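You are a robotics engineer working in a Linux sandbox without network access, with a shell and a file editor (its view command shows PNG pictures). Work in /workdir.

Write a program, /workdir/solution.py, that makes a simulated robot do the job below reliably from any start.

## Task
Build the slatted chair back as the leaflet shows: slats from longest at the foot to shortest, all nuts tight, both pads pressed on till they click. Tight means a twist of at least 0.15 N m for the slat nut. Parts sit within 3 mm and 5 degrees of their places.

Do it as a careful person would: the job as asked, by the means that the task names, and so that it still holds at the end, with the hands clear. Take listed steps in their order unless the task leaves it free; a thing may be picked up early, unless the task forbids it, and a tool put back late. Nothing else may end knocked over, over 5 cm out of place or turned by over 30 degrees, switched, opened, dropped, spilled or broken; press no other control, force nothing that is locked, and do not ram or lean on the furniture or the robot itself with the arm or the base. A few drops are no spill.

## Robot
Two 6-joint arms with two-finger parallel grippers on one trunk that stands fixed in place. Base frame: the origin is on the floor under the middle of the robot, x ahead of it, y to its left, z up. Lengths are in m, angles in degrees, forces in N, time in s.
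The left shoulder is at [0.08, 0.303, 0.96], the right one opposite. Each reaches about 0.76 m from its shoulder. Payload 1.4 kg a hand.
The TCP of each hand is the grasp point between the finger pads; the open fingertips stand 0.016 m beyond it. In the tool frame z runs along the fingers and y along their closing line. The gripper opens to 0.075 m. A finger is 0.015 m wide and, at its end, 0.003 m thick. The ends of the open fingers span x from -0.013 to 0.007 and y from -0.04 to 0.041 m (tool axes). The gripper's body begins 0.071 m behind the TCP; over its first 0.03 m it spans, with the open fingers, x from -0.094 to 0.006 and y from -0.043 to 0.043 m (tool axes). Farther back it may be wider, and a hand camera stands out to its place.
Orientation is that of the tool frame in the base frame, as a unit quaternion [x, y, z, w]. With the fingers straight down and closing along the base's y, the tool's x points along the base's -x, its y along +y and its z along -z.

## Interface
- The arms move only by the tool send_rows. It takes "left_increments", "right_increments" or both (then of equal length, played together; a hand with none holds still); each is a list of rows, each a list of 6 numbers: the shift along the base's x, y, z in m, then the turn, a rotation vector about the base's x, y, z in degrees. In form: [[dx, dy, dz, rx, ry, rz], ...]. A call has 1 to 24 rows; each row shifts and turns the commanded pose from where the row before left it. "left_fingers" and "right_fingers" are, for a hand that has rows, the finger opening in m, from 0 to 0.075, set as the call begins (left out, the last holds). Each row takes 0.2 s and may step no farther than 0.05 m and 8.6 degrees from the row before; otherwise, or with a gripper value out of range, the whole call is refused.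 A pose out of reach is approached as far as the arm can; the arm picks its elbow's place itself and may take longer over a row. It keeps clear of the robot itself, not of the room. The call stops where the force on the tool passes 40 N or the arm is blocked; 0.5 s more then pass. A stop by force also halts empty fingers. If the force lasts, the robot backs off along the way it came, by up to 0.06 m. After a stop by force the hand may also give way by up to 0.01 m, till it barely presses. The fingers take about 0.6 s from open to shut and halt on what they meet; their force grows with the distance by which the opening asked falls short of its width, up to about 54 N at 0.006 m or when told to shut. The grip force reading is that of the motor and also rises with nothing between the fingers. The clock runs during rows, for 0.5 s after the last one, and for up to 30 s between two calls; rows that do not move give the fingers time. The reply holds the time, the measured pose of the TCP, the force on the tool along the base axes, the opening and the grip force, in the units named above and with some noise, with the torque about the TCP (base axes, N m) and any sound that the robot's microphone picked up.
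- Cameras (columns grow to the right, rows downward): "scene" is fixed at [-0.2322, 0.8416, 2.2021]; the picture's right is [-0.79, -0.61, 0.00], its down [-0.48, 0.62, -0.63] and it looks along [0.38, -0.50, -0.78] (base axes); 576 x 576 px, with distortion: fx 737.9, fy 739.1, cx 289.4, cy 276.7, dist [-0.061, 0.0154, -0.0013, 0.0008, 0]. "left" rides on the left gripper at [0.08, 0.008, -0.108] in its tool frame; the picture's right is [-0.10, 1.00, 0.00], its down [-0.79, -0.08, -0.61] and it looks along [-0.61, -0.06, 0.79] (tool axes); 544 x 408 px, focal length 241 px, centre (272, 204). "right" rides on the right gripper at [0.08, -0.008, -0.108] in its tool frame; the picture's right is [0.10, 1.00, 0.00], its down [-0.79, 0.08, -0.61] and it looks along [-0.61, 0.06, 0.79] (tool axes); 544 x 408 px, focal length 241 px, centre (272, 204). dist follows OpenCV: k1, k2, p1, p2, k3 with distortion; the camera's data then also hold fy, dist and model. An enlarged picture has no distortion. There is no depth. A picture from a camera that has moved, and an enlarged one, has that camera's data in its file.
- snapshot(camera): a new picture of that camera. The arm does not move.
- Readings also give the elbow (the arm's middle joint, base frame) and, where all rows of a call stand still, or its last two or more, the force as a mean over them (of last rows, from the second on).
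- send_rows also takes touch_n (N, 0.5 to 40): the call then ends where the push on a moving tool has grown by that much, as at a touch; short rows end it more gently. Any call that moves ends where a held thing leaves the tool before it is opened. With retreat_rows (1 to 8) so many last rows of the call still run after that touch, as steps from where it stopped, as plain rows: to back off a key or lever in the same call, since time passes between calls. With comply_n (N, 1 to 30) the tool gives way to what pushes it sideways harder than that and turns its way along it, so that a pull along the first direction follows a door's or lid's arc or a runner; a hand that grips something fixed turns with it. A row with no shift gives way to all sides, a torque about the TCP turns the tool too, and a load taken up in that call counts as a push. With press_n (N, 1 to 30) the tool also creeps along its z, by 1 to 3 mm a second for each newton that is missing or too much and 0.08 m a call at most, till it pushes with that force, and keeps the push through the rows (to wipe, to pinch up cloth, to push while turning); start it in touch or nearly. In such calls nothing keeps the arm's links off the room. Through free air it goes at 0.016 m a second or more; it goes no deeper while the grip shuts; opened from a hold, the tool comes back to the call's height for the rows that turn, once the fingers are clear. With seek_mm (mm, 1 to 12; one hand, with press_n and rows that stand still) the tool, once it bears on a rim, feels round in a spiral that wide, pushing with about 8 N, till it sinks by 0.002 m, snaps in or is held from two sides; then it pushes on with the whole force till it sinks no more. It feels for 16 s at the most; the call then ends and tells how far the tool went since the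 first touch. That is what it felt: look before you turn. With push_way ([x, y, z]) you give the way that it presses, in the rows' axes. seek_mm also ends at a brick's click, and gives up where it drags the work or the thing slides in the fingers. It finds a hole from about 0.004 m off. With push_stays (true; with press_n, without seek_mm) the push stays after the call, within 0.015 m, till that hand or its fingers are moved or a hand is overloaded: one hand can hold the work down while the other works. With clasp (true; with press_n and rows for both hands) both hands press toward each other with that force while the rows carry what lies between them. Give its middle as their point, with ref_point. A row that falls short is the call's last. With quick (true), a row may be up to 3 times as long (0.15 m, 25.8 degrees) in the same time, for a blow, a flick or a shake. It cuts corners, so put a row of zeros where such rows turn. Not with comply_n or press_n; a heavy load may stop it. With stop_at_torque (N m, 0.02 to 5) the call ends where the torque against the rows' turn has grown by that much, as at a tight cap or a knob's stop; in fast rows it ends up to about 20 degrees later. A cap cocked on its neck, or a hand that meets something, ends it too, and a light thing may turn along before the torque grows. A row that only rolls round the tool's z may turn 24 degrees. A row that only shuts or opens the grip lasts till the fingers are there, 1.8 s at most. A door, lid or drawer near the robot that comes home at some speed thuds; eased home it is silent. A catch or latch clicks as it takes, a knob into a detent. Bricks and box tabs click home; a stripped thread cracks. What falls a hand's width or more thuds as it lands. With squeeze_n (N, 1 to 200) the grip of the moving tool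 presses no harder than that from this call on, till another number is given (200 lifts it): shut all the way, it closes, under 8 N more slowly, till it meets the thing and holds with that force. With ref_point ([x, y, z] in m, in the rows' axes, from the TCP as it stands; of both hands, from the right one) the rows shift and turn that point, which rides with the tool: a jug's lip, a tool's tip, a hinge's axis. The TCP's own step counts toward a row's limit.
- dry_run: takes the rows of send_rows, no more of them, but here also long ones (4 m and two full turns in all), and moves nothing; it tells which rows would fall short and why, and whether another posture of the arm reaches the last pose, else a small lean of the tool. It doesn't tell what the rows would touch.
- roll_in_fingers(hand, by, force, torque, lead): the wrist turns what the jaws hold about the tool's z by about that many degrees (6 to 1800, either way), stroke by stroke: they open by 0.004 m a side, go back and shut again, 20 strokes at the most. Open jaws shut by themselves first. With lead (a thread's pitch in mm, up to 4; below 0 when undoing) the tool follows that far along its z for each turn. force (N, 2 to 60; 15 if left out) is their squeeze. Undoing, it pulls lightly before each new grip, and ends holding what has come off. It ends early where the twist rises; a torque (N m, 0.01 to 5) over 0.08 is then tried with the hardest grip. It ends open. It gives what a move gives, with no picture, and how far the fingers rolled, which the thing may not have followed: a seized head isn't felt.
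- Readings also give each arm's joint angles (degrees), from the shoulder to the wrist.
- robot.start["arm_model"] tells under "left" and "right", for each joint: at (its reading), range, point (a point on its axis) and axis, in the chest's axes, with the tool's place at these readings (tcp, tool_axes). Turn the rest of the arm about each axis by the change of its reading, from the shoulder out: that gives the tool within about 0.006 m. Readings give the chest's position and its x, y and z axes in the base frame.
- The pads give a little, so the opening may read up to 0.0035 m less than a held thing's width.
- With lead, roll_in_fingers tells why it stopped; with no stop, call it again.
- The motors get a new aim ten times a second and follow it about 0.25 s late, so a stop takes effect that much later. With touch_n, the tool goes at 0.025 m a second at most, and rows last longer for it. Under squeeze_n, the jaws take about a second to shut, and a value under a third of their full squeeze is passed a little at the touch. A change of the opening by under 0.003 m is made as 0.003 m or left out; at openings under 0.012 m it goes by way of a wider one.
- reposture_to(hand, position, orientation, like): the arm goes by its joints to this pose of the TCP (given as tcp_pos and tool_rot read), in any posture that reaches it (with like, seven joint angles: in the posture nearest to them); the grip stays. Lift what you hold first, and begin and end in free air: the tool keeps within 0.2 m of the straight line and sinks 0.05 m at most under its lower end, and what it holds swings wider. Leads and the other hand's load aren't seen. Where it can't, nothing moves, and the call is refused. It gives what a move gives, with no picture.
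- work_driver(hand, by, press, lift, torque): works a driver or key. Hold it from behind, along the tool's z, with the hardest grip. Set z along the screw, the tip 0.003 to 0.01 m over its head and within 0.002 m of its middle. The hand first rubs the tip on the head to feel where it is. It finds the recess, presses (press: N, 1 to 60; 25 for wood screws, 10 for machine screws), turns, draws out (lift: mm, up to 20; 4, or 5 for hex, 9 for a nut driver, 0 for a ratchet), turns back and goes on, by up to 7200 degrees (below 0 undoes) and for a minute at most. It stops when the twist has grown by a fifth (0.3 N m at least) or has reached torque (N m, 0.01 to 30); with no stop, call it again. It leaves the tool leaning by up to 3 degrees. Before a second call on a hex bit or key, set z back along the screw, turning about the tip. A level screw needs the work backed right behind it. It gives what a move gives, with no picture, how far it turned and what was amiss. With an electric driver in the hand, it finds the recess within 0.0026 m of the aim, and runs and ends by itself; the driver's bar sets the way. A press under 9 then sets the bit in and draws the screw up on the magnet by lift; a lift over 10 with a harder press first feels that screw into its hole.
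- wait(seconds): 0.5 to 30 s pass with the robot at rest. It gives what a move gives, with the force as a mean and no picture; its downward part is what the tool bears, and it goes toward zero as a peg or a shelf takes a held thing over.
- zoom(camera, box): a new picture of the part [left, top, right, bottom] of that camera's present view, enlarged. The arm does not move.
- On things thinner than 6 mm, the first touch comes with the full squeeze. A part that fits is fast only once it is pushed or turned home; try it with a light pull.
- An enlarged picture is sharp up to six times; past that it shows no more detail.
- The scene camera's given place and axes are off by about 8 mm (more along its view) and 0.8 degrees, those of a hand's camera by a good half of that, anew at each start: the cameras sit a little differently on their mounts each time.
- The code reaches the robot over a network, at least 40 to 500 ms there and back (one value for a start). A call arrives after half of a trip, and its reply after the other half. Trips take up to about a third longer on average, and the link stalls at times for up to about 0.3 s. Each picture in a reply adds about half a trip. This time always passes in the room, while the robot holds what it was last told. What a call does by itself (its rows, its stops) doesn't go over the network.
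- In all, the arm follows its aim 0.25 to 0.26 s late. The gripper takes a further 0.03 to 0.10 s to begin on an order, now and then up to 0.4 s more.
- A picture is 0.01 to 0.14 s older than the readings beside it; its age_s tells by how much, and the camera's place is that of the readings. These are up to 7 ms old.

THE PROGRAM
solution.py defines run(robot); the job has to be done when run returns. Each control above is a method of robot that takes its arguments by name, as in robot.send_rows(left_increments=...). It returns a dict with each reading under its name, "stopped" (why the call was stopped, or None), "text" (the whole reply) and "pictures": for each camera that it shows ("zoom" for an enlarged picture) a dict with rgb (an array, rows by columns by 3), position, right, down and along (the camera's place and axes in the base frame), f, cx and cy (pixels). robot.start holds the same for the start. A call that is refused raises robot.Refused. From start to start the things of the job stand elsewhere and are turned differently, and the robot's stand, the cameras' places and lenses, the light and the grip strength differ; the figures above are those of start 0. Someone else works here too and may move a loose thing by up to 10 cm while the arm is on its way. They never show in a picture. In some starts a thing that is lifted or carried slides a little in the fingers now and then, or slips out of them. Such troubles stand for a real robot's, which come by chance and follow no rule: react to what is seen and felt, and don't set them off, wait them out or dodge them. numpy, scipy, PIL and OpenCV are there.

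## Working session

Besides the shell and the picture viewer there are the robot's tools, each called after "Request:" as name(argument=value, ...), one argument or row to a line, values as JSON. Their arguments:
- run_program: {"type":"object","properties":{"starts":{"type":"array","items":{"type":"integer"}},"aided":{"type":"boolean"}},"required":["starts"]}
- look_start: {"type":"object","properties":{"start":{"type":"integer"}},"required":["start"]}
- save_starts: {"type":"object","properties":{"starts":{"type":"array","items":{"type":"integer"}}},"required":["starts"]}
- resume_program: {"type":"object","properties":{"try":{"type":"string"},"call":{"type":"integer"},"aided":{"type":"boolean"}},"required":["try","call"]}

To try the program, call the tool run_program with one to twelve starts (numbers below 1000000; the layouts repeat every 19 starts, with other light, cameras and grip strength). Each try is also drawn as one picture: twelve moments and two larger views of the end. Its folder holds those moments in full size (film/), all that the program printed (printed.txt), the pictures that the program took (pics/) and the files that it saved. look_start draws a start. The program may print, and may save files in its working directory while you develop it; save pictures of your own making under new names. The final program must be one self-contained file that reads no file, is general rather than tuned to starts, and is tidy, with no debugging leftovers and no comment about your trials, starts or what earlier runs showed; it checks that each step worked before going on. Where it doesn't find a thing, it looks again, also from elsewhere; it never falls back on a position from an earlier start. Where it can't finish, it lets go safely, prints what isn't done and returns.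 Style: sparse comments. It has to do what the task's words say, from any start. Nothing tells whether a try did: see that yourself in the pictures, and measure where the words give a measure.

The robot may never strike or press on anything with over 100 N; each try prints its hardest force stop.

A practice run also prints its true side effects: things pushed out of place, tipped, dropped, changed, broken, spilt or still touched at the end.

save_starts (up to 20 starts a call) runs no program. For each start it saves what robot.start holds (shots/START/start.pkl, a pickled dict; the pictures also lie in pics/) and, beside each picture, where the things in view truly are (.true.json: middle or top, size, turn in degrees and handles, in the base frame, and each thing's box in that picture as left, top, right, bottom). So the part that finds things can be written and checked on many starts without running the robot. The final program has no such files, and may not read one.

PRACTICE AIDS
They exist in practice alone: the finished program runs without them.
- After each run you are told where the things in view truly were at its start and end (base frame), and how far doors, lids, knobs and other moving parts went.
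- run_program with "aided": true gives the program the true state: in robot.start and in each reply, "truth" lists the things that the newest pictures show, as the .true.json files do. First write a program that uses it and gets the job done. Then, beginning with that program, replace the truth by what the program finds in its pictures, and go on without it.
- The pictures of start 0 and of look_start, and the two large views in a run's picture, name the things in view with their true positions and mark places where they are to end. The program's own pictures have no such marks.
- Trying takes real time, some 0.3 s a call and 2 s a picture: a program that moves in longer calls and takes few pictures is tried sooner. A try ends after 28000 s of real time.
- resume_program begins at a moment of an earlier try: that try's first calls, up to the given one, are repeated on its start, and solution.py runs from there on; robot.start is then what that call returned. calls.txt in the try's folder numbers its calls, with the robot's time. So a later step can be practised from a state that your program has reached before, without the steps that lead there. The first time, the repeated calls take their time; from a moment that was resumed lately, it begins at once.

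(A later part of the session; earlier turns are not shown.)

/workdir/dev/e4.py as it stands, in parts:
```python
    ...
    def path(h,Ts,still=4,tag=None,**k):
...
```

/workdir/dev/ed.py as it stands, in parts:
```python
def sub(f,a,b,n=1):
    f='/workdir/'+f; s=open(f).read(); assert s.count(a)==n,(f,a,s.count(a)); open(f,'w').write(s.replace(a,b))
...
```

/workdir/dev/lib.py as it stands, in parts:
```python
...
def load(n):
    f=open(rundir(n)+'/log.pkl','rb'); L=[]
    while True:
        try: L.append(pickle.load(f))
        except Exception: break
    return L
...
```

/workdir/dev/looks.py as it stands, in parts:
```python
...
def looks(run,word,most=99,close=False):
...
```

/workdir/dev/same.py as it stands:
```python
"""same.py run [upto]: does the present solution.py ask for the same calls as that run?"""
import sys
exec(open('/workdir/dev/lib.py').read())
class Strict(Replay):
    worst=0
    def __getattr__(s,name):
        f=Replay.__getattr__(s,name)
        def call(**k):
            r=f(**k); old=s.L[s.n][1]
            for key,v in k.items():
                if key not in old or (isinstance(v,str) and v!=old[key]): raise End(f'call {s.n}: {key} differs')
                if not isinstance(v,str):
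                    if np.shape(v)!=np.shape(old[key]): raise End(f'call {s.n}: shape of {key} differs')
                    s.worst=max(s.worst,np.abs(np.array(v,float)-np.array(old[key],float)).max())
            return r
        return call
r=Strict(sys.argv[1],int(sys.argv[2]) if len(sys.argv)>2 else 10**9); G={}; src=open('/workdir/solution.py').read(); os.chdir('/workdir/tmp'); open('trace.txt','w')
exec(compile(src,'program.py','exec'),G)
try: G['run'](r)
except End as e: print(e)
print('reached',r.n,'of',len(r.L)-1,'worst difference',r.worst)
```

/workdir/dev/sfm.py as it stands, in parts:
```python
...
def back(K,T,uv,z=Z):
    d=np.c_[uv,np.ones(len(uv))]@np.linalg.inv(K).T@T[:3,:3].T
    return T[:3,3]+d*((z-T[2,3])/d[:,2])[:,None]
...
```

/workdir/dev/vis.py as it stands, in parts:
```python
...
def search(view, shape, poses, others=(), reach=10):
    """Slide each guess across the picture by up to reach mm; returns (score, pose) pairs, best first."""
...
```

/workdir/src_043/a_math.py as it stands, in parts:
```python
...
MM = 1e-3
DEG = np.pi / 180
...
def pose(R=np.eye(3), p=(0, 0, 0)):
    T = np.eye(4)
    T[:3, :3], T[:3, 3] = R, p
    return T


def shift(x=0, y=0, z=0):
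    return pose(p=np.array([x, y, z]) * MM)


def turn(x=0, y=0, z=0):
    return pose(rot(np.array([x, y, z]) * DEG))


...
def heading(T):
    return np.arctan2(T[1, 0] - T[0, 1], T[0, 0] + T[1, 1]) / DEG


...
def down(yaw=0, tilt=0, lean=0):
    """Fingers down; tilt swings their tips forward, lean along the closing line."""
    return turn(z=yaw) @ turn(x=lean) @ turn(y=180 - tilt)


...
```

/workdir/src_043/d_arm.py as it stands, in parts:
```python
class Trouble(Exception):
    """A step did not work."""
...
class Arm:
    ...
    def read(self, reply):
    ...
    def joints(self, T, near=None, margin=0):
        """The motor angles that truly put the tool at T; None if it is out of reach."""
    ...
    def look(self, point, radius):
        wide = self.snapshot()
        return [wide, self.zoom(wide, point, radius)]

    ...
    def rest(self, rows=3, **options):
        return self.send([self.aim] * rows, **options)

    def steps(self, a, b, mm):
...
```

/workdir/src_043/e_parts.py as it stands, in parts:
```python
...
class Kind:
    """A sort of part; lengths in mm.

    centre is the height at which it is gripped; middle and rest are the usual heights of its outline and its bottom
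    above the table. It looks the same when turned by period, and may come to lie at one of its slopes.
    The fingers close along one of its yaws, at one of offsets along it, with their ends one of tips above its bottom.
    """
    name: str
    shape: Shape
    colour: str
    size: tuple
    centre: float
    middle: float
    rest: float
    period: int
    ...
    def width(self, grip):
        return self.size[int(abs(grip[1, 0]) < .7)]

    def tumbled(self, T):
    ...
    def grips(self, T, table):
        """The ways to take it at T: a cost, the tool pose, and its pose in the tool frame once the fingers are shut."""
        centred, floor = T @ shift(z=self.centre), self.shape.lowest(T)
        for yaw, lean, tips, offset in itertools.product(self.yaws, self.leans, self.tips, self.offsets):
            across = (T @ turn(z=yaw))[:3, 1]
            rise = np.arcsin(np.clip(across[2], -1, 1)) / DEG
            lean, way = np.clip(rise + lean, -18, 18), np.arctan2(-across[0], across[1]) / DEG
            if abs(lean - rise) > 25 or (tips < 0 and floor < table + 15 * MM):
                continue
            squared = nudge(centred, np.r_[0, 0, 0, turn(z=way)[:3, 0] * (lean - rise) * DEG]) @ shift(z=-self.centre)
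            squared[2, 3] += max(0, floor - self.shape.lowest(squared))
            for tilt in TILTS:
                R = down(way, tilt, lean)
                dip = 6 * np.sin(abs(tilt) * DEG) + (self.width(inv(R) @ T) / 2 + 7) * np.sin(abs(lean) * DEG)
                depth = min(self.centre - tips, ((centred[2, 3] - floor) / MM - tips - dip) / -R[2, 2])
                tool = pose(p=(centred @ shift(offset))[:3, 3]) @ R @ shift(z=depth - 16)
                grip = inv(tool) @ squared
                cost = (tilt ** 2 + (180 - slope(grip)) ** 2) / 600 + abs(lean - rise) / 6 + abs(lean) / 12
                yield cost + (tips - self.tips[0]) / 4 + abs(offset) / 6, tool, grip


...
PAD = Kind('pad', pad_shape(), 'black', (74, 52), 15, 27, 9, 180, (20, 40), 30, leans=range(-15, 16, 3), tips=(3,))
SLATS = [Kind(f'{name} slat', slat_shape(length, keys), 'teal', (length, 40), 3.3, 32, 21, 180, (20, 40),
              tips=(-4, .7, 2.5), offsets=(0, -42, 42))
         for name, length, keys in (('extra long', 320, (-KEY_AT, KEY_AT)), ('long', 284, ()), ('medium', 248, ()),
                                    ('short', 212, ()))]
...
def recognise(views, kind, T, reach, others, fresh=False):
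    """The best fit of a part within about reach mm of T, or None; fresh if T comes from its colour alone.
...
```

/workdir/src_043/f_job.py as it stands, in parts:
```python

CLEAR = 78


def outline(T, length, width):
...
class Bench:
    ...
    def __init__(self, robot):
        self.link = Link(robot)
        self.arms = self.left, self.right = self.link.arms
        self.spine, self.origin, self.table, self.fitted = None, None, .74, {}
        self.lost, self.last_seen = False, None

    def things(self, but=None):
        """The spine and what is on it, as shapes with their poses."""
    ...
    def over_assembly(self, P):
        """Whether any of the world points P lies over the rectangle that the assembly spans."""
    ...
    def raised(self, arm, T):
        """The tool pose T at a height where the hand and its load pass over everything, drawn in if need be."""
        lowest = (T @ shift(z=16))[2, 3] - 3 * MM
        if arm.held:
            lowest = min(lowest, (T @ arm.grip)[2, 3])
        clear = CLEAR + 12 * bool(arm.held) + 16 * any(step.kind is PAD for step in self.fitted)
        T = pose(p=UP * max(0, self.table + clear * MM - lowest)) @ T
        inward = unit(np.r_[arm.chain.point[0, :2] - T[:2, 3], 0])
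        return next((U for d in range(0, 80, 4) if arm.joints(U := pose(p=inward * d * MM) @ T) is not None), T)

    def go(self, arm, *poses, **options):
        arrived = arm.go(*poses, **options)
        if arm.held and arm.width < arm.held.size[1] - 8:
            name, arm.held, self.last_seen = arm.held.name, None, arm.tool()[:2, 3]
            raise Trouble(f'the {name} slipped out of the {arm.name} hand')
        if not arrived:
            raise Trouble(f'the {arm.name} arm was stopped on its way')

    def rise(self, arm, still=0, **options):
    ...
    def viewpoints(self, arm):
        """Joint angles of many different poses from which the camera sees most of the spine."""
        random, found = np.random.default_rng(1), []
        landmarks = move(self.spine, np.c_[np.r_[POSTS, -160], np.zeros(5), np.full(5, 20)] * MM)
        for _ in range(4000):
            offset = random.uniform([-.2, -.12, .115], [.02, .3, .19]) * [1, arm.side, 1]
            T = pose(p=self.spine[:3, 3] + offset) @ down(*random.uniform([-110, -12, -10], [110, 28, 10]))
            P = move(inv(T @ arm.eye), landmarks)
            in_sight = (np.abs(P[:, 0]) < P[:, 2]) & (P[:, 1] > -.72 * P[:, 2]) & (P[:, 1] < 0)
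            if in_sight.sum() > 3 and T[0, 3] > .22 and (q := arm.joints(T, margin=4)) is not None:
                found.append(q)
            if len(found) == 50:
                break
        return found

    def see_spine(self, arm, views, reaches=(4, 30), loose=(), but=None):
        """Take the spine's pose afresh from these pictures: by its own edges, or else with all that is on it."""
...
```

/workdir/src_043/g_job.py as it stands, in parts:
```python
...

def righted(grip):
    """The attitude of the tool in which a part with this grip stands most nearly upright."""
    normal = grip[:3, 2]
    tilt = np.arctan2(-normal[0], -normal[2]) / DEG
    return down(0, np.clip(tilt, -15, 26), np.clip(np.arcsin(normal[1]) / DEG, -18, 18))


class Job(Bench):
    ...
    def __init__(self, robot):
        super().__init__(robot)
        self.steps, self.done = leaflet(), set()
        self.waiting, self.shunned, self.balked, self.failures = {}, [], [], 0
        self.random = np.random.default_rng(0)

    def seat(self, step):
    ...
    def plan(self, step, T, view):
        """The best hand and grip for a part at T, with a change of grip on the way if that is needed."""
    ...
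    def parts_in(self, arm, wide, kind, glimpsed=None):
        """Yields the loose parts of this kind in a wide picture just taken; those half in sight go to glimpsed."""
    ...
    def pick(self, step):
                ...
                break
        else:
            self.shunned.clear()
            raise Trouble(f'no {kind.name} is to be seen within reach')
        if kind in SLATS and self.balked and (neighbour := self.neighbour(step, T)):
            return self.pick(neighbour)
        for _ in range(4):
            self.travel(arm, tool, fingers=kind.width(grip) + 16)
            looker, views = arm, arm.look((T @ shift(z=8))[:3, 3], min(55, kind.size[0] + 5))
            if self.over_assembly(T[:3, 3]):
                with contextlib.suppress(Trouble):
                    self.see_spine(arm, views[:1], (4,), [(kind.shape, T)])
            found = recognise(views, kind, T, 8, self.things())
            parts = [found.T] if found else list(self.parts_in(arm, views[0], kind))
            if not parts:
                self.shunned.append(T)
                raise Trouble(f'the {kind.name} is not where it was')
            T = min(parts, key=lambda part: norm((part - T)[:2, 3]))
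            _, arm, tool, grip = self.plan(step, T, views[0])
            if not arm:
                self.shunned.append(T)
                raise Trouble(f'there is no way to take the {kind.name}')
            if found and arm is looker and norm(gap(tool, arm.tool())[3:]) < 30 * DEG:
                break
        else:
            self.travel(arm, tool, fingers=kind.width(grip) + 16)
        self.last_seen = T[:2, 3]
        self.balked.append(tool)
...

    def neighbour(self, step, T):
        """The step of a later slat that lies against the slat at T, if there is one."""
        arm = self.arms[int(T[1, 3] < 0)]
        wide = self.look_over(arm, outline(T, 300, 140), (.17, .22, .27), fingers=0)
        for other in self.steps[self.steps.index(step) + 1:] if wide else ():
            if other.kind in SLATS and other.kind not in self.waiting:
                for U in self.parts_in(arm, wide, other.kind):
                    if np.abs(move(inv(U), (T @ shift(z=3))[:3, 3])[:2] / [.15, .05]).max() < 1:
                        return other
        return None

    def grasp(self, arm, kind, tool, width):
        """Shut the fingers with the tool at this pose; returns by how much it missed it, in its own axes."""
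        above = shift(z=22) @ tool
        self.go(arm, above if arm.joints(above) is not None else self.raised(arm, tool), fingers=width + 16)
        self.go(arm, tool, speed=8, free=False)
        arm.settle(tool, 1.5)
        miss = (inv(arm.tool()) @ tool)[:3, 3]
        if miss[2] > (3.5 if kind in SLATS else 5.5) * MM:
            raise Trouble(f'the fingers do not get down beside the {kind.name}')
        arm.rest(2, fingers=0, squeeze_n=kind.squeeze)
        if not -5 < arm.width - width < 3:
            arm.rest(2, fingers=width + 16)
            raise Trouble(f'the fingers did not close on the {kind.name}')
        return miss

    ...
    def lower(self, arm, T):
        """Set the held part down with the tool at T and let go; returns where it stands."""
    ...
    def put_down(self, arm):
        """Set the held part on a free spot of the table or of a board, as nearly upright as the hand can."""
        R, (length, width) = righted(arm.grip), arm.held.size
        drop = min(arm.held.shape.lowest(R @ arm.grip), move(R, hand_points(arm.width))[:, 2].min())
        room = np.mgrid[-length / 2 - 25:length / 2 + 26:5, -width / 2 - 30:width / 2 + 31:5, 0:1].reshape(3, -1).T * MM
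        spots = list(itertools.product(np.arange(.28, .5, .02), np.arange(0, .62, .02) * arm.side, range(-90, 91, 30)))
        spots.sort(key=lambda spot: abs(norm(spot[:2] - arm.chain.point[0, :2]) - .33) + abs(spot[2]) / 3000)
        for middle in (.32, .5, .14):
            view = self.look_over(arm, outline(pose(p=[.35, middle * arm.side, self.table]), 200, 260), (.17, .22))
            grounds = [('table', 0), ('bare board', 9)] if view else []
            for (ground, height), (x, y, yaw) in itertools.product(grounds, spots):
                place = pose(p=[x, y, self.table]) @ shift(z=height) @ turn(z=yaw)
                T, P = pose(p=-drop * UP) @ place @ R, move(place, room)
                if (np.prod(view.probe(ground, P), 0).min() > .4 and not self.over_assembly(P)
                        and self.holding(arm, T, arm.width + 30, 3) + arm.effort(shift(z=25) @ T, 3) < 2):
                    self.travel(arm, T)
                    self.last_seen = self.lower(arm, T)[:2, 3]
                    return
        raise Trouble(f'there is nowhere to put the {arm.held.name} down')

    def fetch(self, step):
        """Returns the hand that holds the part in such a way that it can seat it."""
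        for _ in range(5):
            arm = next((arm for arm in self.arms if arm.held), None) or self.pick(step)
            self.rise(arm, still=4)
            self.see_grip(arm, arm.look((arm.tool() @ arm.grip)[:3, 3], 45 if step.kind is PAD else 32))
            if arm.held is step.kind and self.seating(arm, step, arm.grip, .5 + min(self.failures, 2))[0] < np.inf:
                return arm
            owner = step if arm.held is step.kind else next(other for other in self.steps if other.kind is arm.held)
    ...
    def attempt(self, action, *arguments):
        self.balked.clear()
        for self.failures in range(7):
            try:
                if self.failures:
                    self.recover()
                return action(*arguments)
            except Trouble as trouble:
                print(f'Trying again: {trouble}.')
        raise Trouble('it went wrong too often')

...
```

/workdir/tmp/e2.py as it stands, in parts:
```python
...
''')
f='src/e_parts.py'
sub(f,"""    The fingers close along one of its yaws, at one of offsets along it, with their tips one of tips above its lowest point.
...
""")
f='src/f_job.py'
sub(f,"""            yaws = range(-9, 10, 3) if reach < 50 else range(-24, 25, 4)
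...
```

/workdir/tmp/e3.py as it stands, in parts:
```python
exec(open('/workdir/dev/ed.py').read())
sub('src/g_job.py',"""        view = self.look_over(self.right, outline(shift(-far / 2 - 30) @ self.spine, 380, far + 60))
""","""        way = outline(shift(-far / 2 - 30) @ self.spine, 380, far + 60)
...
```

View /workdir/tmp/a.png

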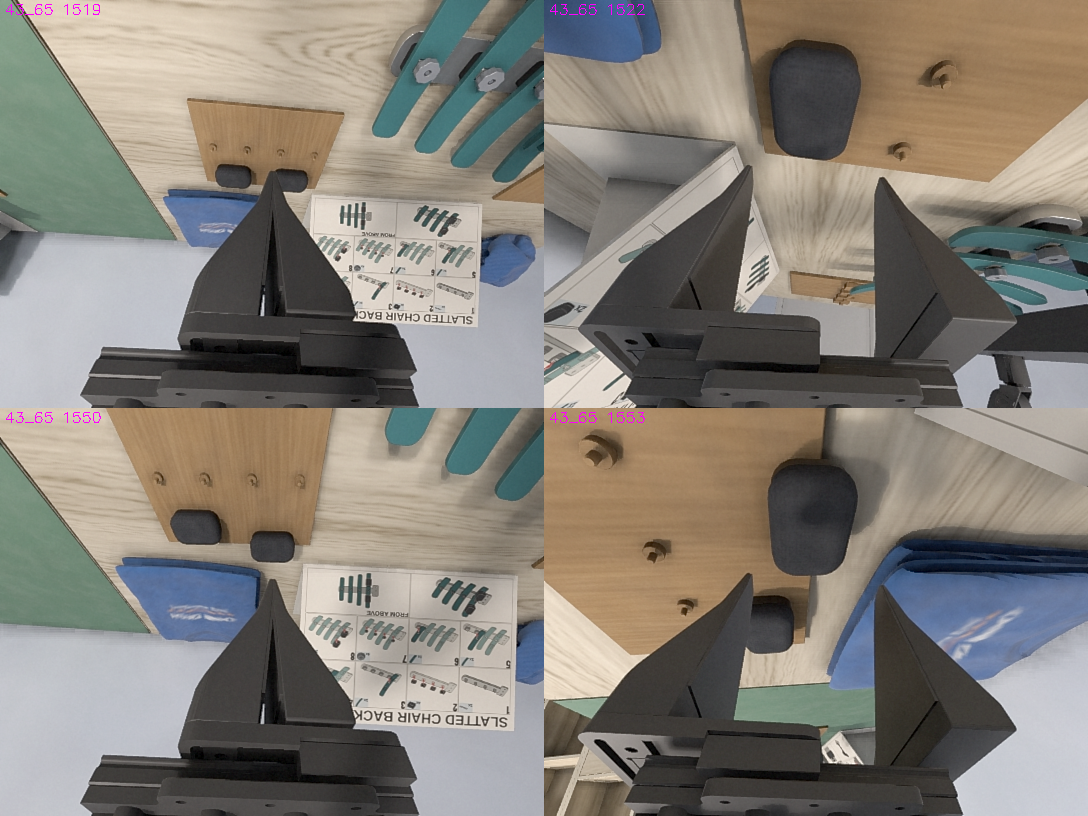

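```bash
cd /workdir/dev; python3 - <<'E' 2>&1 | cut -c1-200
from lib import *
for d in sorted(glob.glob('../runs/04[03]_start*')):
    n,s=os.path.basename(d).split('_start'); run=f'{int(n)}_{s}'; L=load(run); step=''; out=[]
    for l in open(d+'/trace.txt'):
        if '=====' in l: step=l.split('=====')[1].strip()
        if not step.startswith('pad'): continue
        if ' plan ' in l: plan=re.search(r"\[ *(\S+) +(\S+).*cost (\S+) \('(.).*yaw (\S+) tilt (\S+) lean (\S+)'",l)
        if (' grasp ' in l or 'in grasp' in l) and plan:
            i=int(l.split()[0]); h='left' if plan[4]=='l' else 'right'; q=L[i][2][h+'_joint angles']
            out.append(f"{plan[4]} {float(plan[1]):.0f},{float(plan[2]):.0f} c{plan[3]} y{plan[5]} t{plan[6]} l{plan[7]} e{q[3]:.0f}"+(' FAIL' if 'TROUBLE' in l else ''))
    print(run,' | '.join(out))
E
```

```text
40_38 r 546,-386 c1.0 y89 t0 l-0 e54 | r 518,-494 c1.4 y-87 t8 l-0 e45
40_41 r 603,-344 c3.3 y90 t8 l-6 e34 | r 604,-464 c3.9 y89 t-8 l-9 e40
40_42 
40_44 r 622,-241 c7.7 y93 t26 l-12 e43 | l 295,1 c7.1 y-91 t0 l-1 e91 | r 622,-358 c5.3 y90 t0 l-12 e42
40_47 r 487,-168 c6.0 y94 t0 l0 e67 | l 297,-6 c4.3 y-90 t0 l-1 e86 | r 495,-287 c6.4 y-86 t-8 l-0 e72 | l 299,-3 c4.4 y-90 t0 l-0 e88
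40_48 r 549,-312 c1.6 y90 t8 l-0 e55 | r 549,-434 c1.4 y90 t0 l-0 e49
40_49 
40_50 r 509,-473 c1.1 y-90 t8 l0 e50 | r 509,-353 c1.3 y-90 t0 l0 e67
40_51 
40_52 r 553,-294 c6.0 y89 t0 l-0 e50 | l 286,65 c4.4 y-89 t0 l-1 e108 | r 577,-141 c4.9 y-49 t27 l0 e43
40_53 r 529,-269 c2.6 y91 t21 l-0 e69 | r 529,-389 c1.3 y-89 t0 l0 e56
40_55 r 554,-316 c1.5 y-91 t8 l0 e55 | r 552,-436 c1.5 y89 t0 l-0 e50
43_58 r 445,-398 c2.1 y-90 t15 l0 e90 | r 447,-278 c1.2 y89 t0 l-0 e96
43_59 r 605,-207 c9.7 y115 t-8 l-6 e42 | l 289,25 c7.1 y-92 t0 l-1 e100 | r 592,-337 c5.3 y-92 t15 l6 e48
43_61 r 489,-231 c4.7 y91 t27 l0 e85 | r 492,-351 c1.4 y-89 t0 l-0 e78
43_62 r 593,-218 c7.8 y-91 t0 l6 e46 | l 292,28 c7.0 y-94 t0 l-1 e99 | r 590,-342 c4.1 y-92 t15 l6 e48
43_64 r 478,-171 c5.8 y90 t0 l-0 e79 | l 288,3 c4.3 y-94 t0 l-1 e92 | r 477,-294 c6.0 y-90 t0 l0 e89 | l 289,3 c4.3 y-95 t0 l-1 e92
43_65 r 584,-275 c4.2 y91 t21 l-6 e47 FAIL | r 604,-274 c14.7 y-87 t21 l12 e52 | r 576,-400 c2.4 y94 t-8 l0 e39
43_66 r 490,-165 c6.0 y94 t0 l0 e70 | l 292,78 c4.4 y-90 t0 l-1 e110 | r 499,-285 c6.4 y-86 t-8 l-0 e73 | l 291,-4 c4.4 y-91 t0 l-1 e89
43_68 r 575,-206 c8.9 y90 t8 l-9 e54 | l 308,40 c4.9 y-86 t-8 l-1 e85
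43_70 r 528,-280 c2.7 y-90 t21 l0 e65 | r 529,-401 c1.4 y-90 t-8 l-0 e51
43_73 r 589,-199 c7.8 y-89 t0 l6 e43 | l 300,35 c4.4 y-90 t0 l-1 e96 | r 564,-306 c2.6 y-86 t15 l0 e49
43_74 r 555,-316 c1.6 y-91 t15 l0 e46 | r 575,-315 c2.7 y89 t8 l-0 e37 | r 552,-434 c1.4 y89 t0 l-0 e46
43_75 
```

```bash
cd /workdir; python3 - <<'E'
exec(open('/workdir/dev/ed.py').read())
sub('src/f_job.py','''        return next((U for d in range(0, 80, 4) if arm.joints(U := pose(p=inward * d * MM) @ T) is not None), T)
''','''        poses = [pose(p=inward * d * MM) @ T for d in range(0, 80, 4)]
        return next((U for elbow in (STEADY, 0) for U in poses
                     if (q := arm.joints(U)) is not None and q[2] > elbow * DEG), T)
''')
sub('src/f_job.py','''CLEAR = 78
''','''CLEAR = 78
STEADY = 37  # with the elbow straighter than this the arm is slow to come to rest
''')
sub('src/f_job.py','''        self.lost, self.last_seen = False, None
''','''        self.lost, self.last_seen, self.random = False, None, np.random.default_rng(0)
''')
sub('src/g_job.py','''        self.random = np.random.default_rng(0)
''','')
sub('src/f_job.py','''        random, found = np.random.default_rng(1), []
''','''        random, found = self.random, []
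''')
sub('src/g_job.py','''        above = shift(z=22) @ tool
        self.go(arm, above if arm.joints(above) is not None else self.raised(arm, tool), fingers=width + 16)
''','''        above = [T for lift in (36, 29, 22) if arm.joints(T := shift(z=lift) @ tool) is not None]
        self.go(arm, above[0] if above else self.raised(arm, tool), fingers=width + 16)
''')
sub('src/g_job.py','''            looker, views = arm, arm.look((T @ shift(z=8))[:3, 3], min(55, kind.size[0] + 5))
            if self.over_assembly(T[:3, 3]):
                with contextlib.suppress(Trouble):
                    self.see_spine(arm, views[:1], (4,), [(kind.shape, T)])
            found = recognise(views, kind, T, 8, self.things())
            parts = [found.T] if found else list(self.parts_in(arm, views[0], kind))
''','''            looker, (wide, found) = arm, self.close_look(arm, kind, T)
            parts = [found.T] if found else list(self.parts_in(arm, wide, kind))
''')
sub('src/g_job.py','''            _, arm, tool, grip = self.plan(step, T, views[0])
''','''            _, arm, tool, grip = self.plan(step, T, wide)
''')
sub('src/g_job.py','''    def neighbour(self, step, T):
''','''    def close_look(self, arm, kind, T):
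        """The picture and the fit of the part that should lie at T; it looks twice, in case the hand still swayed."""
        for _ in range(2):
            views = arm.look((T @ shift(z=8))[:3, 3], min(55, kind.size[0] + 5))
            if self.over_assembly(T[:3, 3]):
                with contextlib.suppress(Trouble):
                    self.see_spine(arm, views[:1], (4,), [(kind.shape, T)])
            if found := recognise(views, kind, T, 8, self.things()):
                break
            arm.rest(10)
        return views[0], found

    def neighbour(self, step, T):
''')
sub('src/g_job.py','''        for self.failures in range(7):''','''        for self.failures in range(10):''')
sub('src/g_job.py','''            except Trouble as trouble:
                print(f'Trying again''','''            except (Trouble, np.linalg.LinAlgError) as trouble:
                print(f'Trying again''')
sub('src/g_job.py','''    except Trouble as trouble:
        print(f'Giving up: {trouble}.')''','''    except Exception as trouble:
        print(f'Giving up: {trouble}.')''')
E
grep -v "grip change\|spine change\|land from" runs/043_start75/trace.txt | awk '$1>=640' | cut -c1-150 | head -40; cat src/b_shapes.py | sed -n '150,233p'
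```

```text
 642 1155.8 pushed: miss [ 0.8   0.52 -0.35  0.37  0.12 -0.28] force [ 0.11 -0.04  1.03]
 648 1162.9 twist left by 17/20 w 23.2 from [ 0.4  0.6 -0.5] T 11 10 -2 22 45 [-3.  2.  1.] [(0.764, -91.0), (0.783, -46.0)]
 653 1170.9 recognise nut 0.78 n 316 [338.4   84.1  785.05] yaw -91.7 slope 0.2 moved [-0.33  0.19  1.52  0.35 -0.6  -0.27]
 653 1170.9 sits True [ 0.53  0.12  0.41  0.35 -0.6  -0.27]
 653 1170.9 ===== nut 2
 653 1170.9 ===== long slat
 656 1175.4 recognise long slat none at [336.15   4.42 775.45] yaw -1.7 slope 0.8 best 0.43
 659 1180.7 recognise long slat none at [335.23   5.68 774.99] yaw -1.7 slope 0.9 best 0.51
 663 1189.1 recognise long slat none at [335.94   2.24 776.29] yaw -1.5 slope 0.5 best 0.45
 663 1189.1 sits False [ 0.65  0.07  0.47  0.14 -0.07  0.15]
 663 1189.1 TROUBLE in mount : the long slat does not sit on its seat
 663 1189.1 recover
 665 1193.0 ===== nut 2
 665 1193.0 ===== long slat
 667 1196.6 look left [335.94   2.24] from [ 264.46  172.91 1022.14] yaw -90.7 slope 20.4
 669 1200.8 look left [381.07  87.16] from [ 304.72  192.76 1015.94] yaw -90.2 slope 9.8
 674 1217.3 look right [381.07 -92.84] from [ 201.32 -146.22 1012.18] yaw -0.1 slope 19.1
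 675 1217.3 recognise long slat none at [323.78  50.16 773.53] yaw 179.0 slope 0.0 best 0.75
 679 1232.8 look left [551.07  87.16] from [ 349.47  160.97 1015.07] yaw 1.8 slope 21.3
 681 1239.9 look left [370.41  37.74] from [366.94  31.   917.92] yaw -89.9 slope 0.4
 682 1239.9 recognise long slat none at [343.63  49.94 765.51] yaw -6.6 slope 13.0 best 0.46
 683 1239.9 recognise long slat none at [334.42  50.99 767.53] yaw -3.0 slope 0.0 best 0.49
 684 1239.9 recognise long slat none at [308.57  52.41 767.46] yaw 0.4 slope 13.0 best 0.53
 689 1258.5 look right [551.07 -92.84] from [ 348.61 -162.59 1013.25] yaw -1.4 slope 20.5
 692 1270.4 look left [381.07 267.16] from [ 348.01  190.65 1015.94] yaw 90.6 slope 12.8
 695 1281.3 look right [ 381.07 -272.84] from [ 230.19 -279.68 1014.32] yaw 0.2 slope 10.2
 697 1288.0 look left [551.07 267.16] from [ 343.54  273.97 1016.71] yaw -0.2 slope 19.8
 699 1292.6 look right [ 551.07 -272.84] from [ 342.08 -275.2  1009.58] yaw -0.1 slope 18.8
 702 1302.8 look right [332.28 -15.75] from [297.78 -63.88 961.65] yaw 89.5 slope 9.7
 703 1302.8 recognise long slat none at [332.37  40.08 780.46] yaw -177.5 slope 13.0 best 0.53
 704 1302.8 recognise long slat none at [333.75  50.12 766.86] yaw -177.5 slope 13.0 best 0.52
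 705 1302.8 recognise long slat none at [332.19  55.43 754.53] yaw 176.0 slope 0.0 best 0.58
 709 1318.7 look left [381.07 447.16] from [ 269.34  354.55 1021.91] yaw 90.8 slope 14.0
 711 1324.4 look right [ 381.07 -452.84] from [ 271.46 -363.33 1018.38] yaw -90.9 slope 12.8
 713 1331.1 look right [ 235.82 -756.44] from [ 197.48 -655.68  912.22] yaw -43.7 slope 20.4
 715 1336.1 look left [551.07 447.16] from [ 379.79  353.77 1015.65] yaw 90.8 slope 12.5
 717 1342.2 look right [ 551.07 -452.84] from [ 376.85 -357.18 1010.7 ] yaw -90.5 slope 12.0
 717 1342.2 TROUBLE in pick : no long slat is to be seen within reach
 717 1342.2 recover
 719 1347.1 ===== nut 2
    s.loft([circle(r, z, n=48, lobes=.63) for r, z in ((12.03, 4.1), (12.58, 4.7), (12.58, 13.45), (12.03, 14))],
           [s.CREASE] * 4, False, solid=False)
    s.loft([circle(13.2, z, n=16)[1::2] for z in (4.7, 13.45)], [s.NONE, s.NONE], solid=False)
    s.loft([circle(r, z) for r, z in ((7.5, 0), (8, .5), (8, 4.1))], [s.OUTLINE, s.CREASE, s.CORNER])
    s.solid(np.vstack([circle(12, z) for z in (4.3, 13.4)]))
    s.hole(circle(3.93, 14, n=14))
    s.hole(circle(3.44, 13.4, n=14))
    return s.finish([circle(8.5, 11.5, n=12)], [circle(22, 9, n=12)], circle(8, 1.3))


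def pad_shape():
    s = Shape(2.5)
    s.loft([ring(71.2 - 2 * inset, 50.2 - 2 * inset, 15.4 - inset, z) for inset, z in ((1, 0), (0, 1), (0, 12.5))],
           [s.OUTLINE, s.OUTLINE, s.NONE])
    dome = [(.5, 12.5), (0, 15.2)]
    dome += [(10.5 * (1 - np.cos(a)), 18 + 11 * np.sin(a)) for a in np.radians([0, 25, 50, 70, 90])]
    s.loft([ring(75.4 - 2 * inset, 53.8 - 2 * inset, 17.7 - .95 * inset, z) for inset, z in dome],
           [s.FAINT] + [s.OUTLINE] * 6)
    return s.finish([np.vstack([ring(58, 38, 14, 26, n=3), circle(5, 29, n=6)])], [ring(100, 78, 30, 14, n=3)])


def bow(x):
    """How far a slat has risen at x from its middle."""
    return 15.3 * (np.maximum(np.abs(x) - 31, 0) / 100) ** 2


def slat_shape(length, keys):
    s, end = Shape(4), length / 2 - 12.8
    quarter = np.array([(x, 20) for x in np.linspace(0, end, 9)[:-1]]
                       + [(end + 12.8 * np.sin(a), 7.2 + 12.8 * np.cos(a)) for a in np.linspace(0, np.pi / 2, 5)])
    half = np.vstack([quarter, quarter[:0:-1] * [1, -1]])
    rim = np.vstack([half, -half])[::-1]
    rim = np.c_[rim, bow(rim[:, 0])]
    for a, b in zip(rim, np.roll(rim, -1, 0)):
        x = (a[0] + b[0]) / 2
        out, top = unit(np.cross(b - a, UP)), unit(np.array([bow(x - .5) - bow(x + .5), 0, 1]))
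        s.edge(a + SLAT_HEIGHT * UP, b + SLAT_HEIGHT * UP, top, out, s.CREASE, -2)
        s.edge(a, b, out, -top, s.OUTLINE, -2)
    rounded = rim[np.abs(rim[:, 0]) > end - .1]
    for low, high in itertools.pairwise(np.array([-1, -.55, -.2, .2, .55, 1]) * length / 2):
        cuts = [(x, y, bow(x)) for x in (low, high) for y in (-20, 20) if abs(x) < end]
        piece = np.vstack([cuts, rounded[(rounded[:, 0] > low - .1) & (rounded[:, 0] < high + .1)]])
        s.solid(np.vstack([piece, piece + SLAT_HEIGHT * UP]))
    s.step = 1.5
    s.hole(ring(15, 20.9, 1, SLAT_HEIGHT, n=2), ring(15, 20.9, 1, 0, n=2))
    for x in keys:
        s.loft([ring(39.2, 31.7, 2, z, (x, 0), 2) for z in (5, KEY_FOOT)], [s.NONE, s.CREASE], False)
        s.loft([ring(23.8, 10, 1.5, KEY_FOOT, (x, 0), 2), ring(23.8, 10, 1.5, KEY_TOP - 1.5, (x, 0), 2),
                ring(20.8, 7, 1, KEY_TOP, (x, 0), 2)], [s.CORNER, s.CREASE, s.CREASE])

    def across(x, z):
        return [(x, y, bow(x) + z) for y in (-6, 0, 6)]
    body = [(x, y, bow(x) + SLAT_HEIGHT) for x in (-110, -45, -20, 20, 45, 110) for y in (-14, 14) if abs(x) < end]
    return s.finish([body] + [across(way * (length / 2 - 6), SLAT_HEIGHT) for way in (-1, 1)],
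                    [across(way * (length / 2 + 7), 3) for way in (-1, 1)])


def finger_pieces(width):
    """The convex pieces of both fingers in the tool frame, each as two rings."""
    sections = ((-71, -60, 11, 3, 31), (-45, -50, 11, 3, 17.9), (-14.4, -29.2, 8.1, 0, 6.9), (16, -6, 6.1, 0, 2.74))
    pieces = []
    for side in (-1, 1):
        rings = [np.array([(x, side * (width / 2 + y), z) for x, y in ((x0, y0), (x1, y0), (x1, y1), (x0, y1))])[::side]
                 for z, x0, x1, y0, y1 in sections]
        pieces += itertools.pairwise(rings)
    return pieces


def hand_points(width):
    """Points on the fingers, the body and the camera's case, in the tool frame."""
    rings = [a + t * (b - a) for a, b in finger_pieces(width) for t in np.linspace(0, 1, 9)]
    rings += [(r + np.roll(r, 1, 0)) / 2 for r in rings]
    hull = [(x, y, -71) for x in range(-94, 7, 10) for y in range(-44, 45, 11)]
    case = [(x, y, -92) for x in range(60, 101, 10) for y in range(-30, 31, 10)]
    return np.vstack(rings + [hull, case]) * MM


def fingers_shape(width):
    s = Shape(1.5)
    for k, rings in enumerate(finger_pieces(width)):
        s.loft(rings, [s.NONE, s.OUTLINE if k % 3 == 2 else s.NONE])
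    return s.finish()
```

```bash
cd /workdir; python3 dev/mont.py 0.9 3 43_75:667,669,671,679,681,702; sed -n '1,120p' src/b_shapes.py | grep -n "def \|class " | head -30
```

```text
1:def ring(w, h, r, z, at=(0, 0), n=5):
8:def circle(r, z, at=(0, 0), n=20, lobes=0):
14:class Shape:
18:    def __init__(self, step):
21:    def edge(self, a, b, n1, n2, kind, through=-1, step=None):
26:    def loft(self, rings, kinds, sides=True, step=None, solid=True):
40:    def solid(self, points):
44:    def hole(self, top, bottom=None):
53:    def finish(self, inside=(), outside=(), brass=np.zeros((0, 3))):
62:    def hides(self, eye, P, grow=-.3):
73:    def through_hole(hole, eye, P, margin, lower=False):
80:    def touches(self, P, grow):
83:    def lowest(self, T):
86:    def visible(self, eye):
99:class Group:
102:    def __init__(self, members):
109:    def visible(self, eye):
```

View /workdir/tmp/a.png

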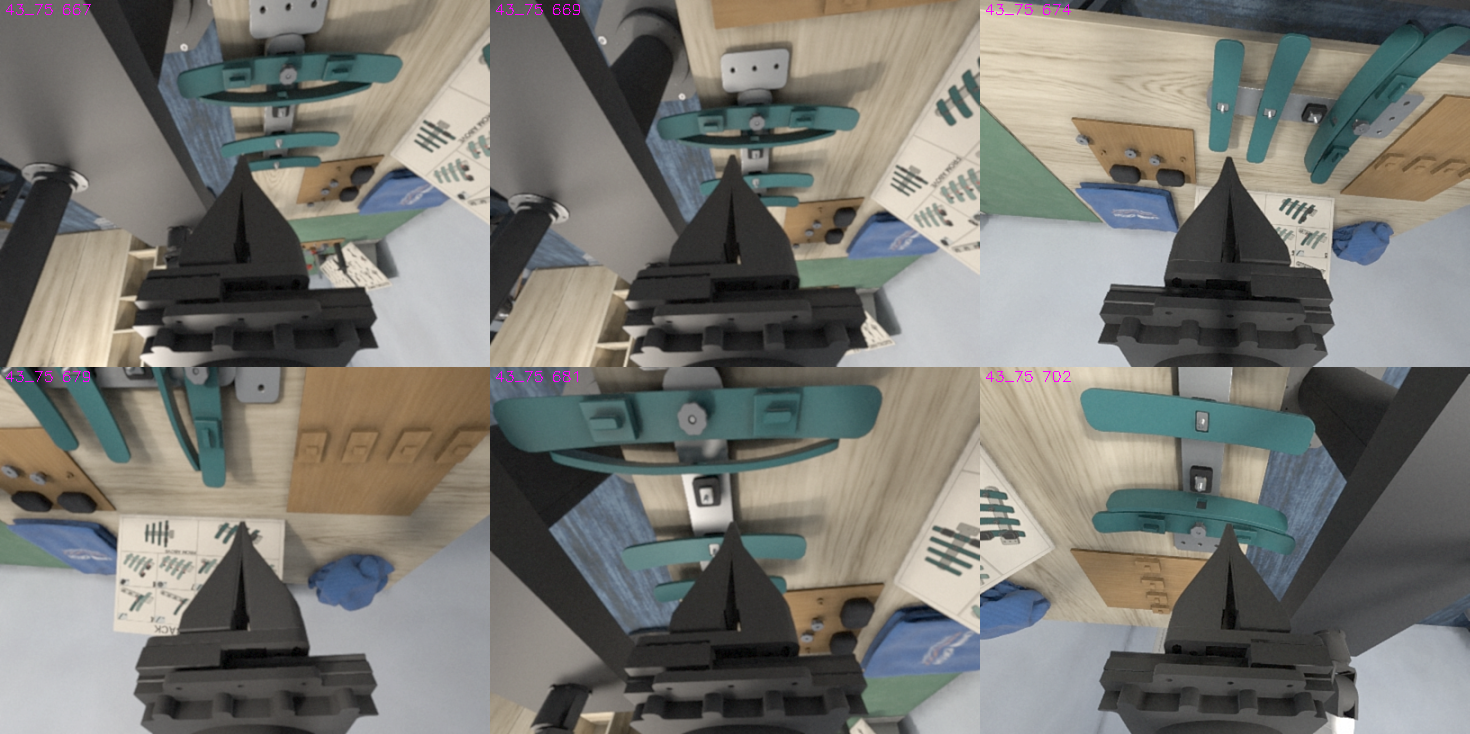

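```bash
cd /workdir/dev; cat t_slats.py | head -30; cat col.sh; cat > t_edge.py <<'E'
from looks import *
_r=recognise
def recognise(views,kind,T,*a,**k):
    f=_r(views,kind,T,*a,**k); print('    rec',(T[:3,3]/MM).round(),round(heading(T)),'->',f and ((f.T[:3,3]/MM).round(),'normal',f.T[:3,2],'score %.2f'%f.score,f.count)); return f
for k in SLATS: k.slopes=(20,40,90)
for n,job,arm,wide,step,now,off in looks('43_75','long slat'):
    if n<660 or n>(int(sys.argv[1]) if sys.argv[1:] else 720): continue
    st=job.steps[5]; job.fitted.pop(st,None); job.last_seen=job.seat(st)[:2,3]; job.shunned=[]
    t=time.time(); print(n,arm.name); out=list(job.parts_in(arm,wide,st.kind)); print('  found',len(out),'%.1fs'%(time.time()-t))
E
python3 t_edge.py 2>&1 | cut -c1-170 | head -60
```

```text
"""t_slats.py run... : every kind of slat searched in the logged slat searches, against the truth"""
from looks import *
import state, sys
G=Job.parts_in.__globals__
_rec=G['recognise']; LOG=[]
def rec(*a,**k):
    f=_rec(*a,**k)
    if f: LOG.append((f,a[0]))
    return f
G['recognise']=rec
most=int(os.environ.get('MOST',3)); word=os.environ.get('WORD','slat')
for run in sys.argv[1:]:
    for n,job,arm,wide,step,now,off in looks(run,word,most):
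        if 'slat' not in step: continue
        out=[]; t0=time.time()
        true={t['name']:t for t in now}
        for kind in SLATS:
            if any(s.kind is kind for s in job.fitted): continue
            LOG.clear()
            found=list(job.parts_in(arm,wide,kind)); t=true.get(kind.name)
            for T in found:
                d=(np.array(t['centre'][:2])-off-T[:2,3])/MM if t else None
                f,views=next(x for x in LOG if x[0].T is T)
                pitch=np.arcsin(T[2,0])/DEG; roll=np.arcsin(T[2,1])/DEG
                out.append(f"""{kind.name[:5]}:{'WRONG ' if d is None or norm(d)>32 else ''}p{abs(pitch):.0f}r{abs(roll):.0f}/{t and t['tilt']} s{f.score*100:.0f} z{(T[2,3]-job.table)/MM:.0f} lo{(kind.shape.lowest(T)-job.table)/MM:.0f} b{"%.0f,%.0f"%tuple(100*np.array(wide.border("teal",kind.shape,T)))} |""")
            if not found and t: out.append(kind.name[:5]+':- |')
        print(run,n,step[:5],' '.join(out),'%.0fs'%(time.time()-t0),flush=True)
cat /workdir/tmp/s1.txt /workdir/tmp/s2.txt | tr '|' '\n' | grep ':.*p[0-9]' | sed 's/^.*\(extra\|long \|mediu\|short\):/\1:/' | awk '{w=($0~/WRONG/); print w, $0}' | sort | cut -c3-70 | paste -d'|' - - -
667 left
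  found 0 1.1s
669 left
  found 0 1.1s
674 right
  found 1 1.8s
679 left
  found 0 1.1s
681 left
  found 0 2.6s
689 right
  found 0 1.3s
692 left
  found 0 1.0s
695 right
  found 0 1.3s
697 left
  found 0 1.2s
699 right
  found 0 1.3s
702 right
  found 1 1.7s
709 left
  found 0 1.0s
711 right
  found 0 1.2s
713 right
  found 0 1.1s
715 left
  found 0 1.0s
717 right
  found 0 1.2s
```

```bash
cd /workdir; python3 - <<'E'
exec(open('/workdir/dev/ed.py').read())
sub('src/e_parts.py','''        return self.size[int(abs(grip[1, 0]) < .7)]
''','''        return (*self.size, 2 * self.centre)[np.argmax(np.abs(grip[1, :3]))]
''')
sub('src/e_parts.py','''        for yaw, lean, tips, offset in itertools.product(self.yaws, self.leans, self.tips, self.offsets):
            across = (T @ turn(z=yaw))[:3, 1]
''','''        closings = [(T @ turn(z=yaw))[:3, 1] for yaw in self.yaws] + [T[:3, 2], -T[:3, 2]] * self.long
        for across, lean, tips, offset in itertools.product(closings, self.leans, self.tips, self.offsets):
''')
sub('src/e_parts.py','''3.3, 32, 21, 180, (20, 40),''','''3.3, 32, 21, 180, (20, 40, 90),''')
sub('src/e_parts.py','''    The fingers close along one of its yaws, at one of offsets along it, with their ends one of tips above its bottom.
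''','''    The fingers close along one of its yaws, at one of offsets along it, with their ends one of tips above its bottom;
    a slat that stands on its edge is taken by its faces.
''')
sub('src/f_job.py','''arm.width < arm.held.size[1] - 8:''','''arm.width < max(arm.held.width(arm.grip) - 8, 2):''')
sub('src/g_job.py','''def righted(grip):
    """The attitude of the tool in which a part with this grip stands most nearly upright."""
    normal = grip[:3, 2]
    tilt = np.arctan2(-normal[0], -normal[2]) / DEG
    return down(0, np.clip(tilt, -15, 26), np.clip(np.arcsin(normal[1]) / DEG, -18, 18))
''','''def by_its_faces(grip):
    return abs(grip[1, 2]) > .9


def righted(grip):
    """The attitude of the tool in which a part with this grip stands most nearly upright."""
    normal = grip[:3, 2]
    tilt = np.arctan(-grip[2, 0] / grip[0, 0]) if by_its_faces(grip) else np.arctan2(-normal[0], -normal[2])
    return down(0, np.clip(tilt / DEG, -15, 26), np.clip(np.arcsin(normal[1]) / DEG, -18, 18))
''')
sub('src/g_job.py','''                    self.last_seen = self.lower(arm, T)[:2, 3]
                    return
        raise Trouble(f'there is nowhere to put the {arm.held.name} down')
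''','''                    self.last_seen = self.lower(arm, T)[:2, 3]
                    if by_its_faces(arm.grip):
                        self.topple(arm, place @ shift(z=32) @ down() @ shift(z=-16))
                    return
        raise Trouble(f'there is nowhere to put the {arm.held.name} down')

    def topple(self, arm, T):
        """Straddle the slat that stands on its edge with the tool at T, and push it over onto its back."""
        self.go(arm, T, fingers=75, speed=10, free=False)
        self.go(arm, T @ shift(y=-70 * np.sign(arm.grip[1, 2])), speed=10, free=False)
        self.rise(arm)
''')
E
cd dev; python3 multi.py '43_75|recover|0|nut 2' '43_68|pad 1|0|pad 2' '43_65|pad 1|0|pad 2' '43_58|pad 2|0|pad 2'; python3 same.py 43_61 2>&1 | tail -3
```

```text
resume 043_start75 call 663 time 1189.1
resume 043_start68 call 1562 time 2044.7
resume 043_start65 call 1517 time 2703.9
resume 043_start58 call 1909 time 2813.3
call 1: logged reposture_to, asked send_rows
reached 0 of 1665 worst difference 0
```

Request:
resume_program(
  try="043_start75",
  call=663,
  aided=true,
)

```text
start 75: the program ran to its end; ended at 2030 s after 448 calls; force stops 0; side effects: none; picture: runs/044_start75/film.png
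truly, at the start (base frame, m): backrest spine middle [0.466, -0.001, 0.764], turned -90.0 degrees; rubber buffer middle [0.366, -0.258, 0.746], turned 112.0 degrees; extra long slat middle [0.466, 0.234, 0.778], turned -90.0 degrees; rubber buffer middle [0.449, -0.279, 0.755], turned 180.0 degrees; long slat middle [0.466, 0.444, 0.774], turned -90.0 degrees; rubber buffer middle [0.385, -0.365, 0.746], turned 61.0 degrees; medium slat middle [0.466, 0.374, 0.772], turned -90.0 degrees; rubber buffer middle [0.46, -0.393, 0.755], turned 135.0 degrees; short slat middle [0.466, 0.304, 0.769], turned -90.0 degrees; slat nut middle [0.529, -0.24, 0.762], turned -90.0 degrees; slat nut middle [0.529, -0.304, 0.762], turned -90.0 degrees; slat nut middle [0.515, -0.358, 0.757], turned 72.0 degrees; slat nut middle [0.485, -0.455, 0.756], turned 89.0 degrees; lumbar pad middle [0.603, -0.276, 0.763], turned 0.0 degrees; lumbar pad middle [0.603, -0.396, 0.763], turned 0.0 degrees; buffer board middle [0.541, -0.336, 0.751], turned -90.0 degrees
truly, at the end (base frame, m): backrest spine middle [0.349, -0.002, 0.764], turned -91.0 degrees; extra long slat middle [0.351, 0.086, 0.785], turned -94.0 degrees; rubber buffer middle [0.346, -0.153, 0.762], turned 89.0 degrees; long slat middle [0.349, 0.006, 0.781], turned -94.0 degrees; medium slat middle [0.347, -0.074, 0.779], turned -91.0 degrees; short slat middle [0.345, -0.154, 0.776], turned -92.0 degrees; slat nut middle [0.351, 0.086, 0.783], turned -46.0 degrees; slat nut middle [0.529, -0.304, 0.762], turned -90.0 degrees; slat nut middle [0.515, -0.358, 0.757], turned 72.0 degrees; slat nut middle [0.349, 0.006, 0.783], turned 135.0 degrees; lumbar pad middle [0.603, -0.276, 0.763], turned 0.0 degrees; lumbar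 pad middle [0.603, -0.396, 0.763], turned 0.0 degrees; slat board middle [0.466, 0.326, 0.753], turned -90.0 degrees; buffer board middle [0.541, -0.336, 0.751], turned -90.0 degrees
solution.py:1308: RuntimeWarning: invalid value encountered in arcsin
  return down(0, np.clip(tilt / DEG, -15, 26), np.clip(np.arcsin(normal[1]) / DEG, -18, 18))
Trying again: the long slat is not where it was.
Trying again: no long slat is to be seen within reach.
```

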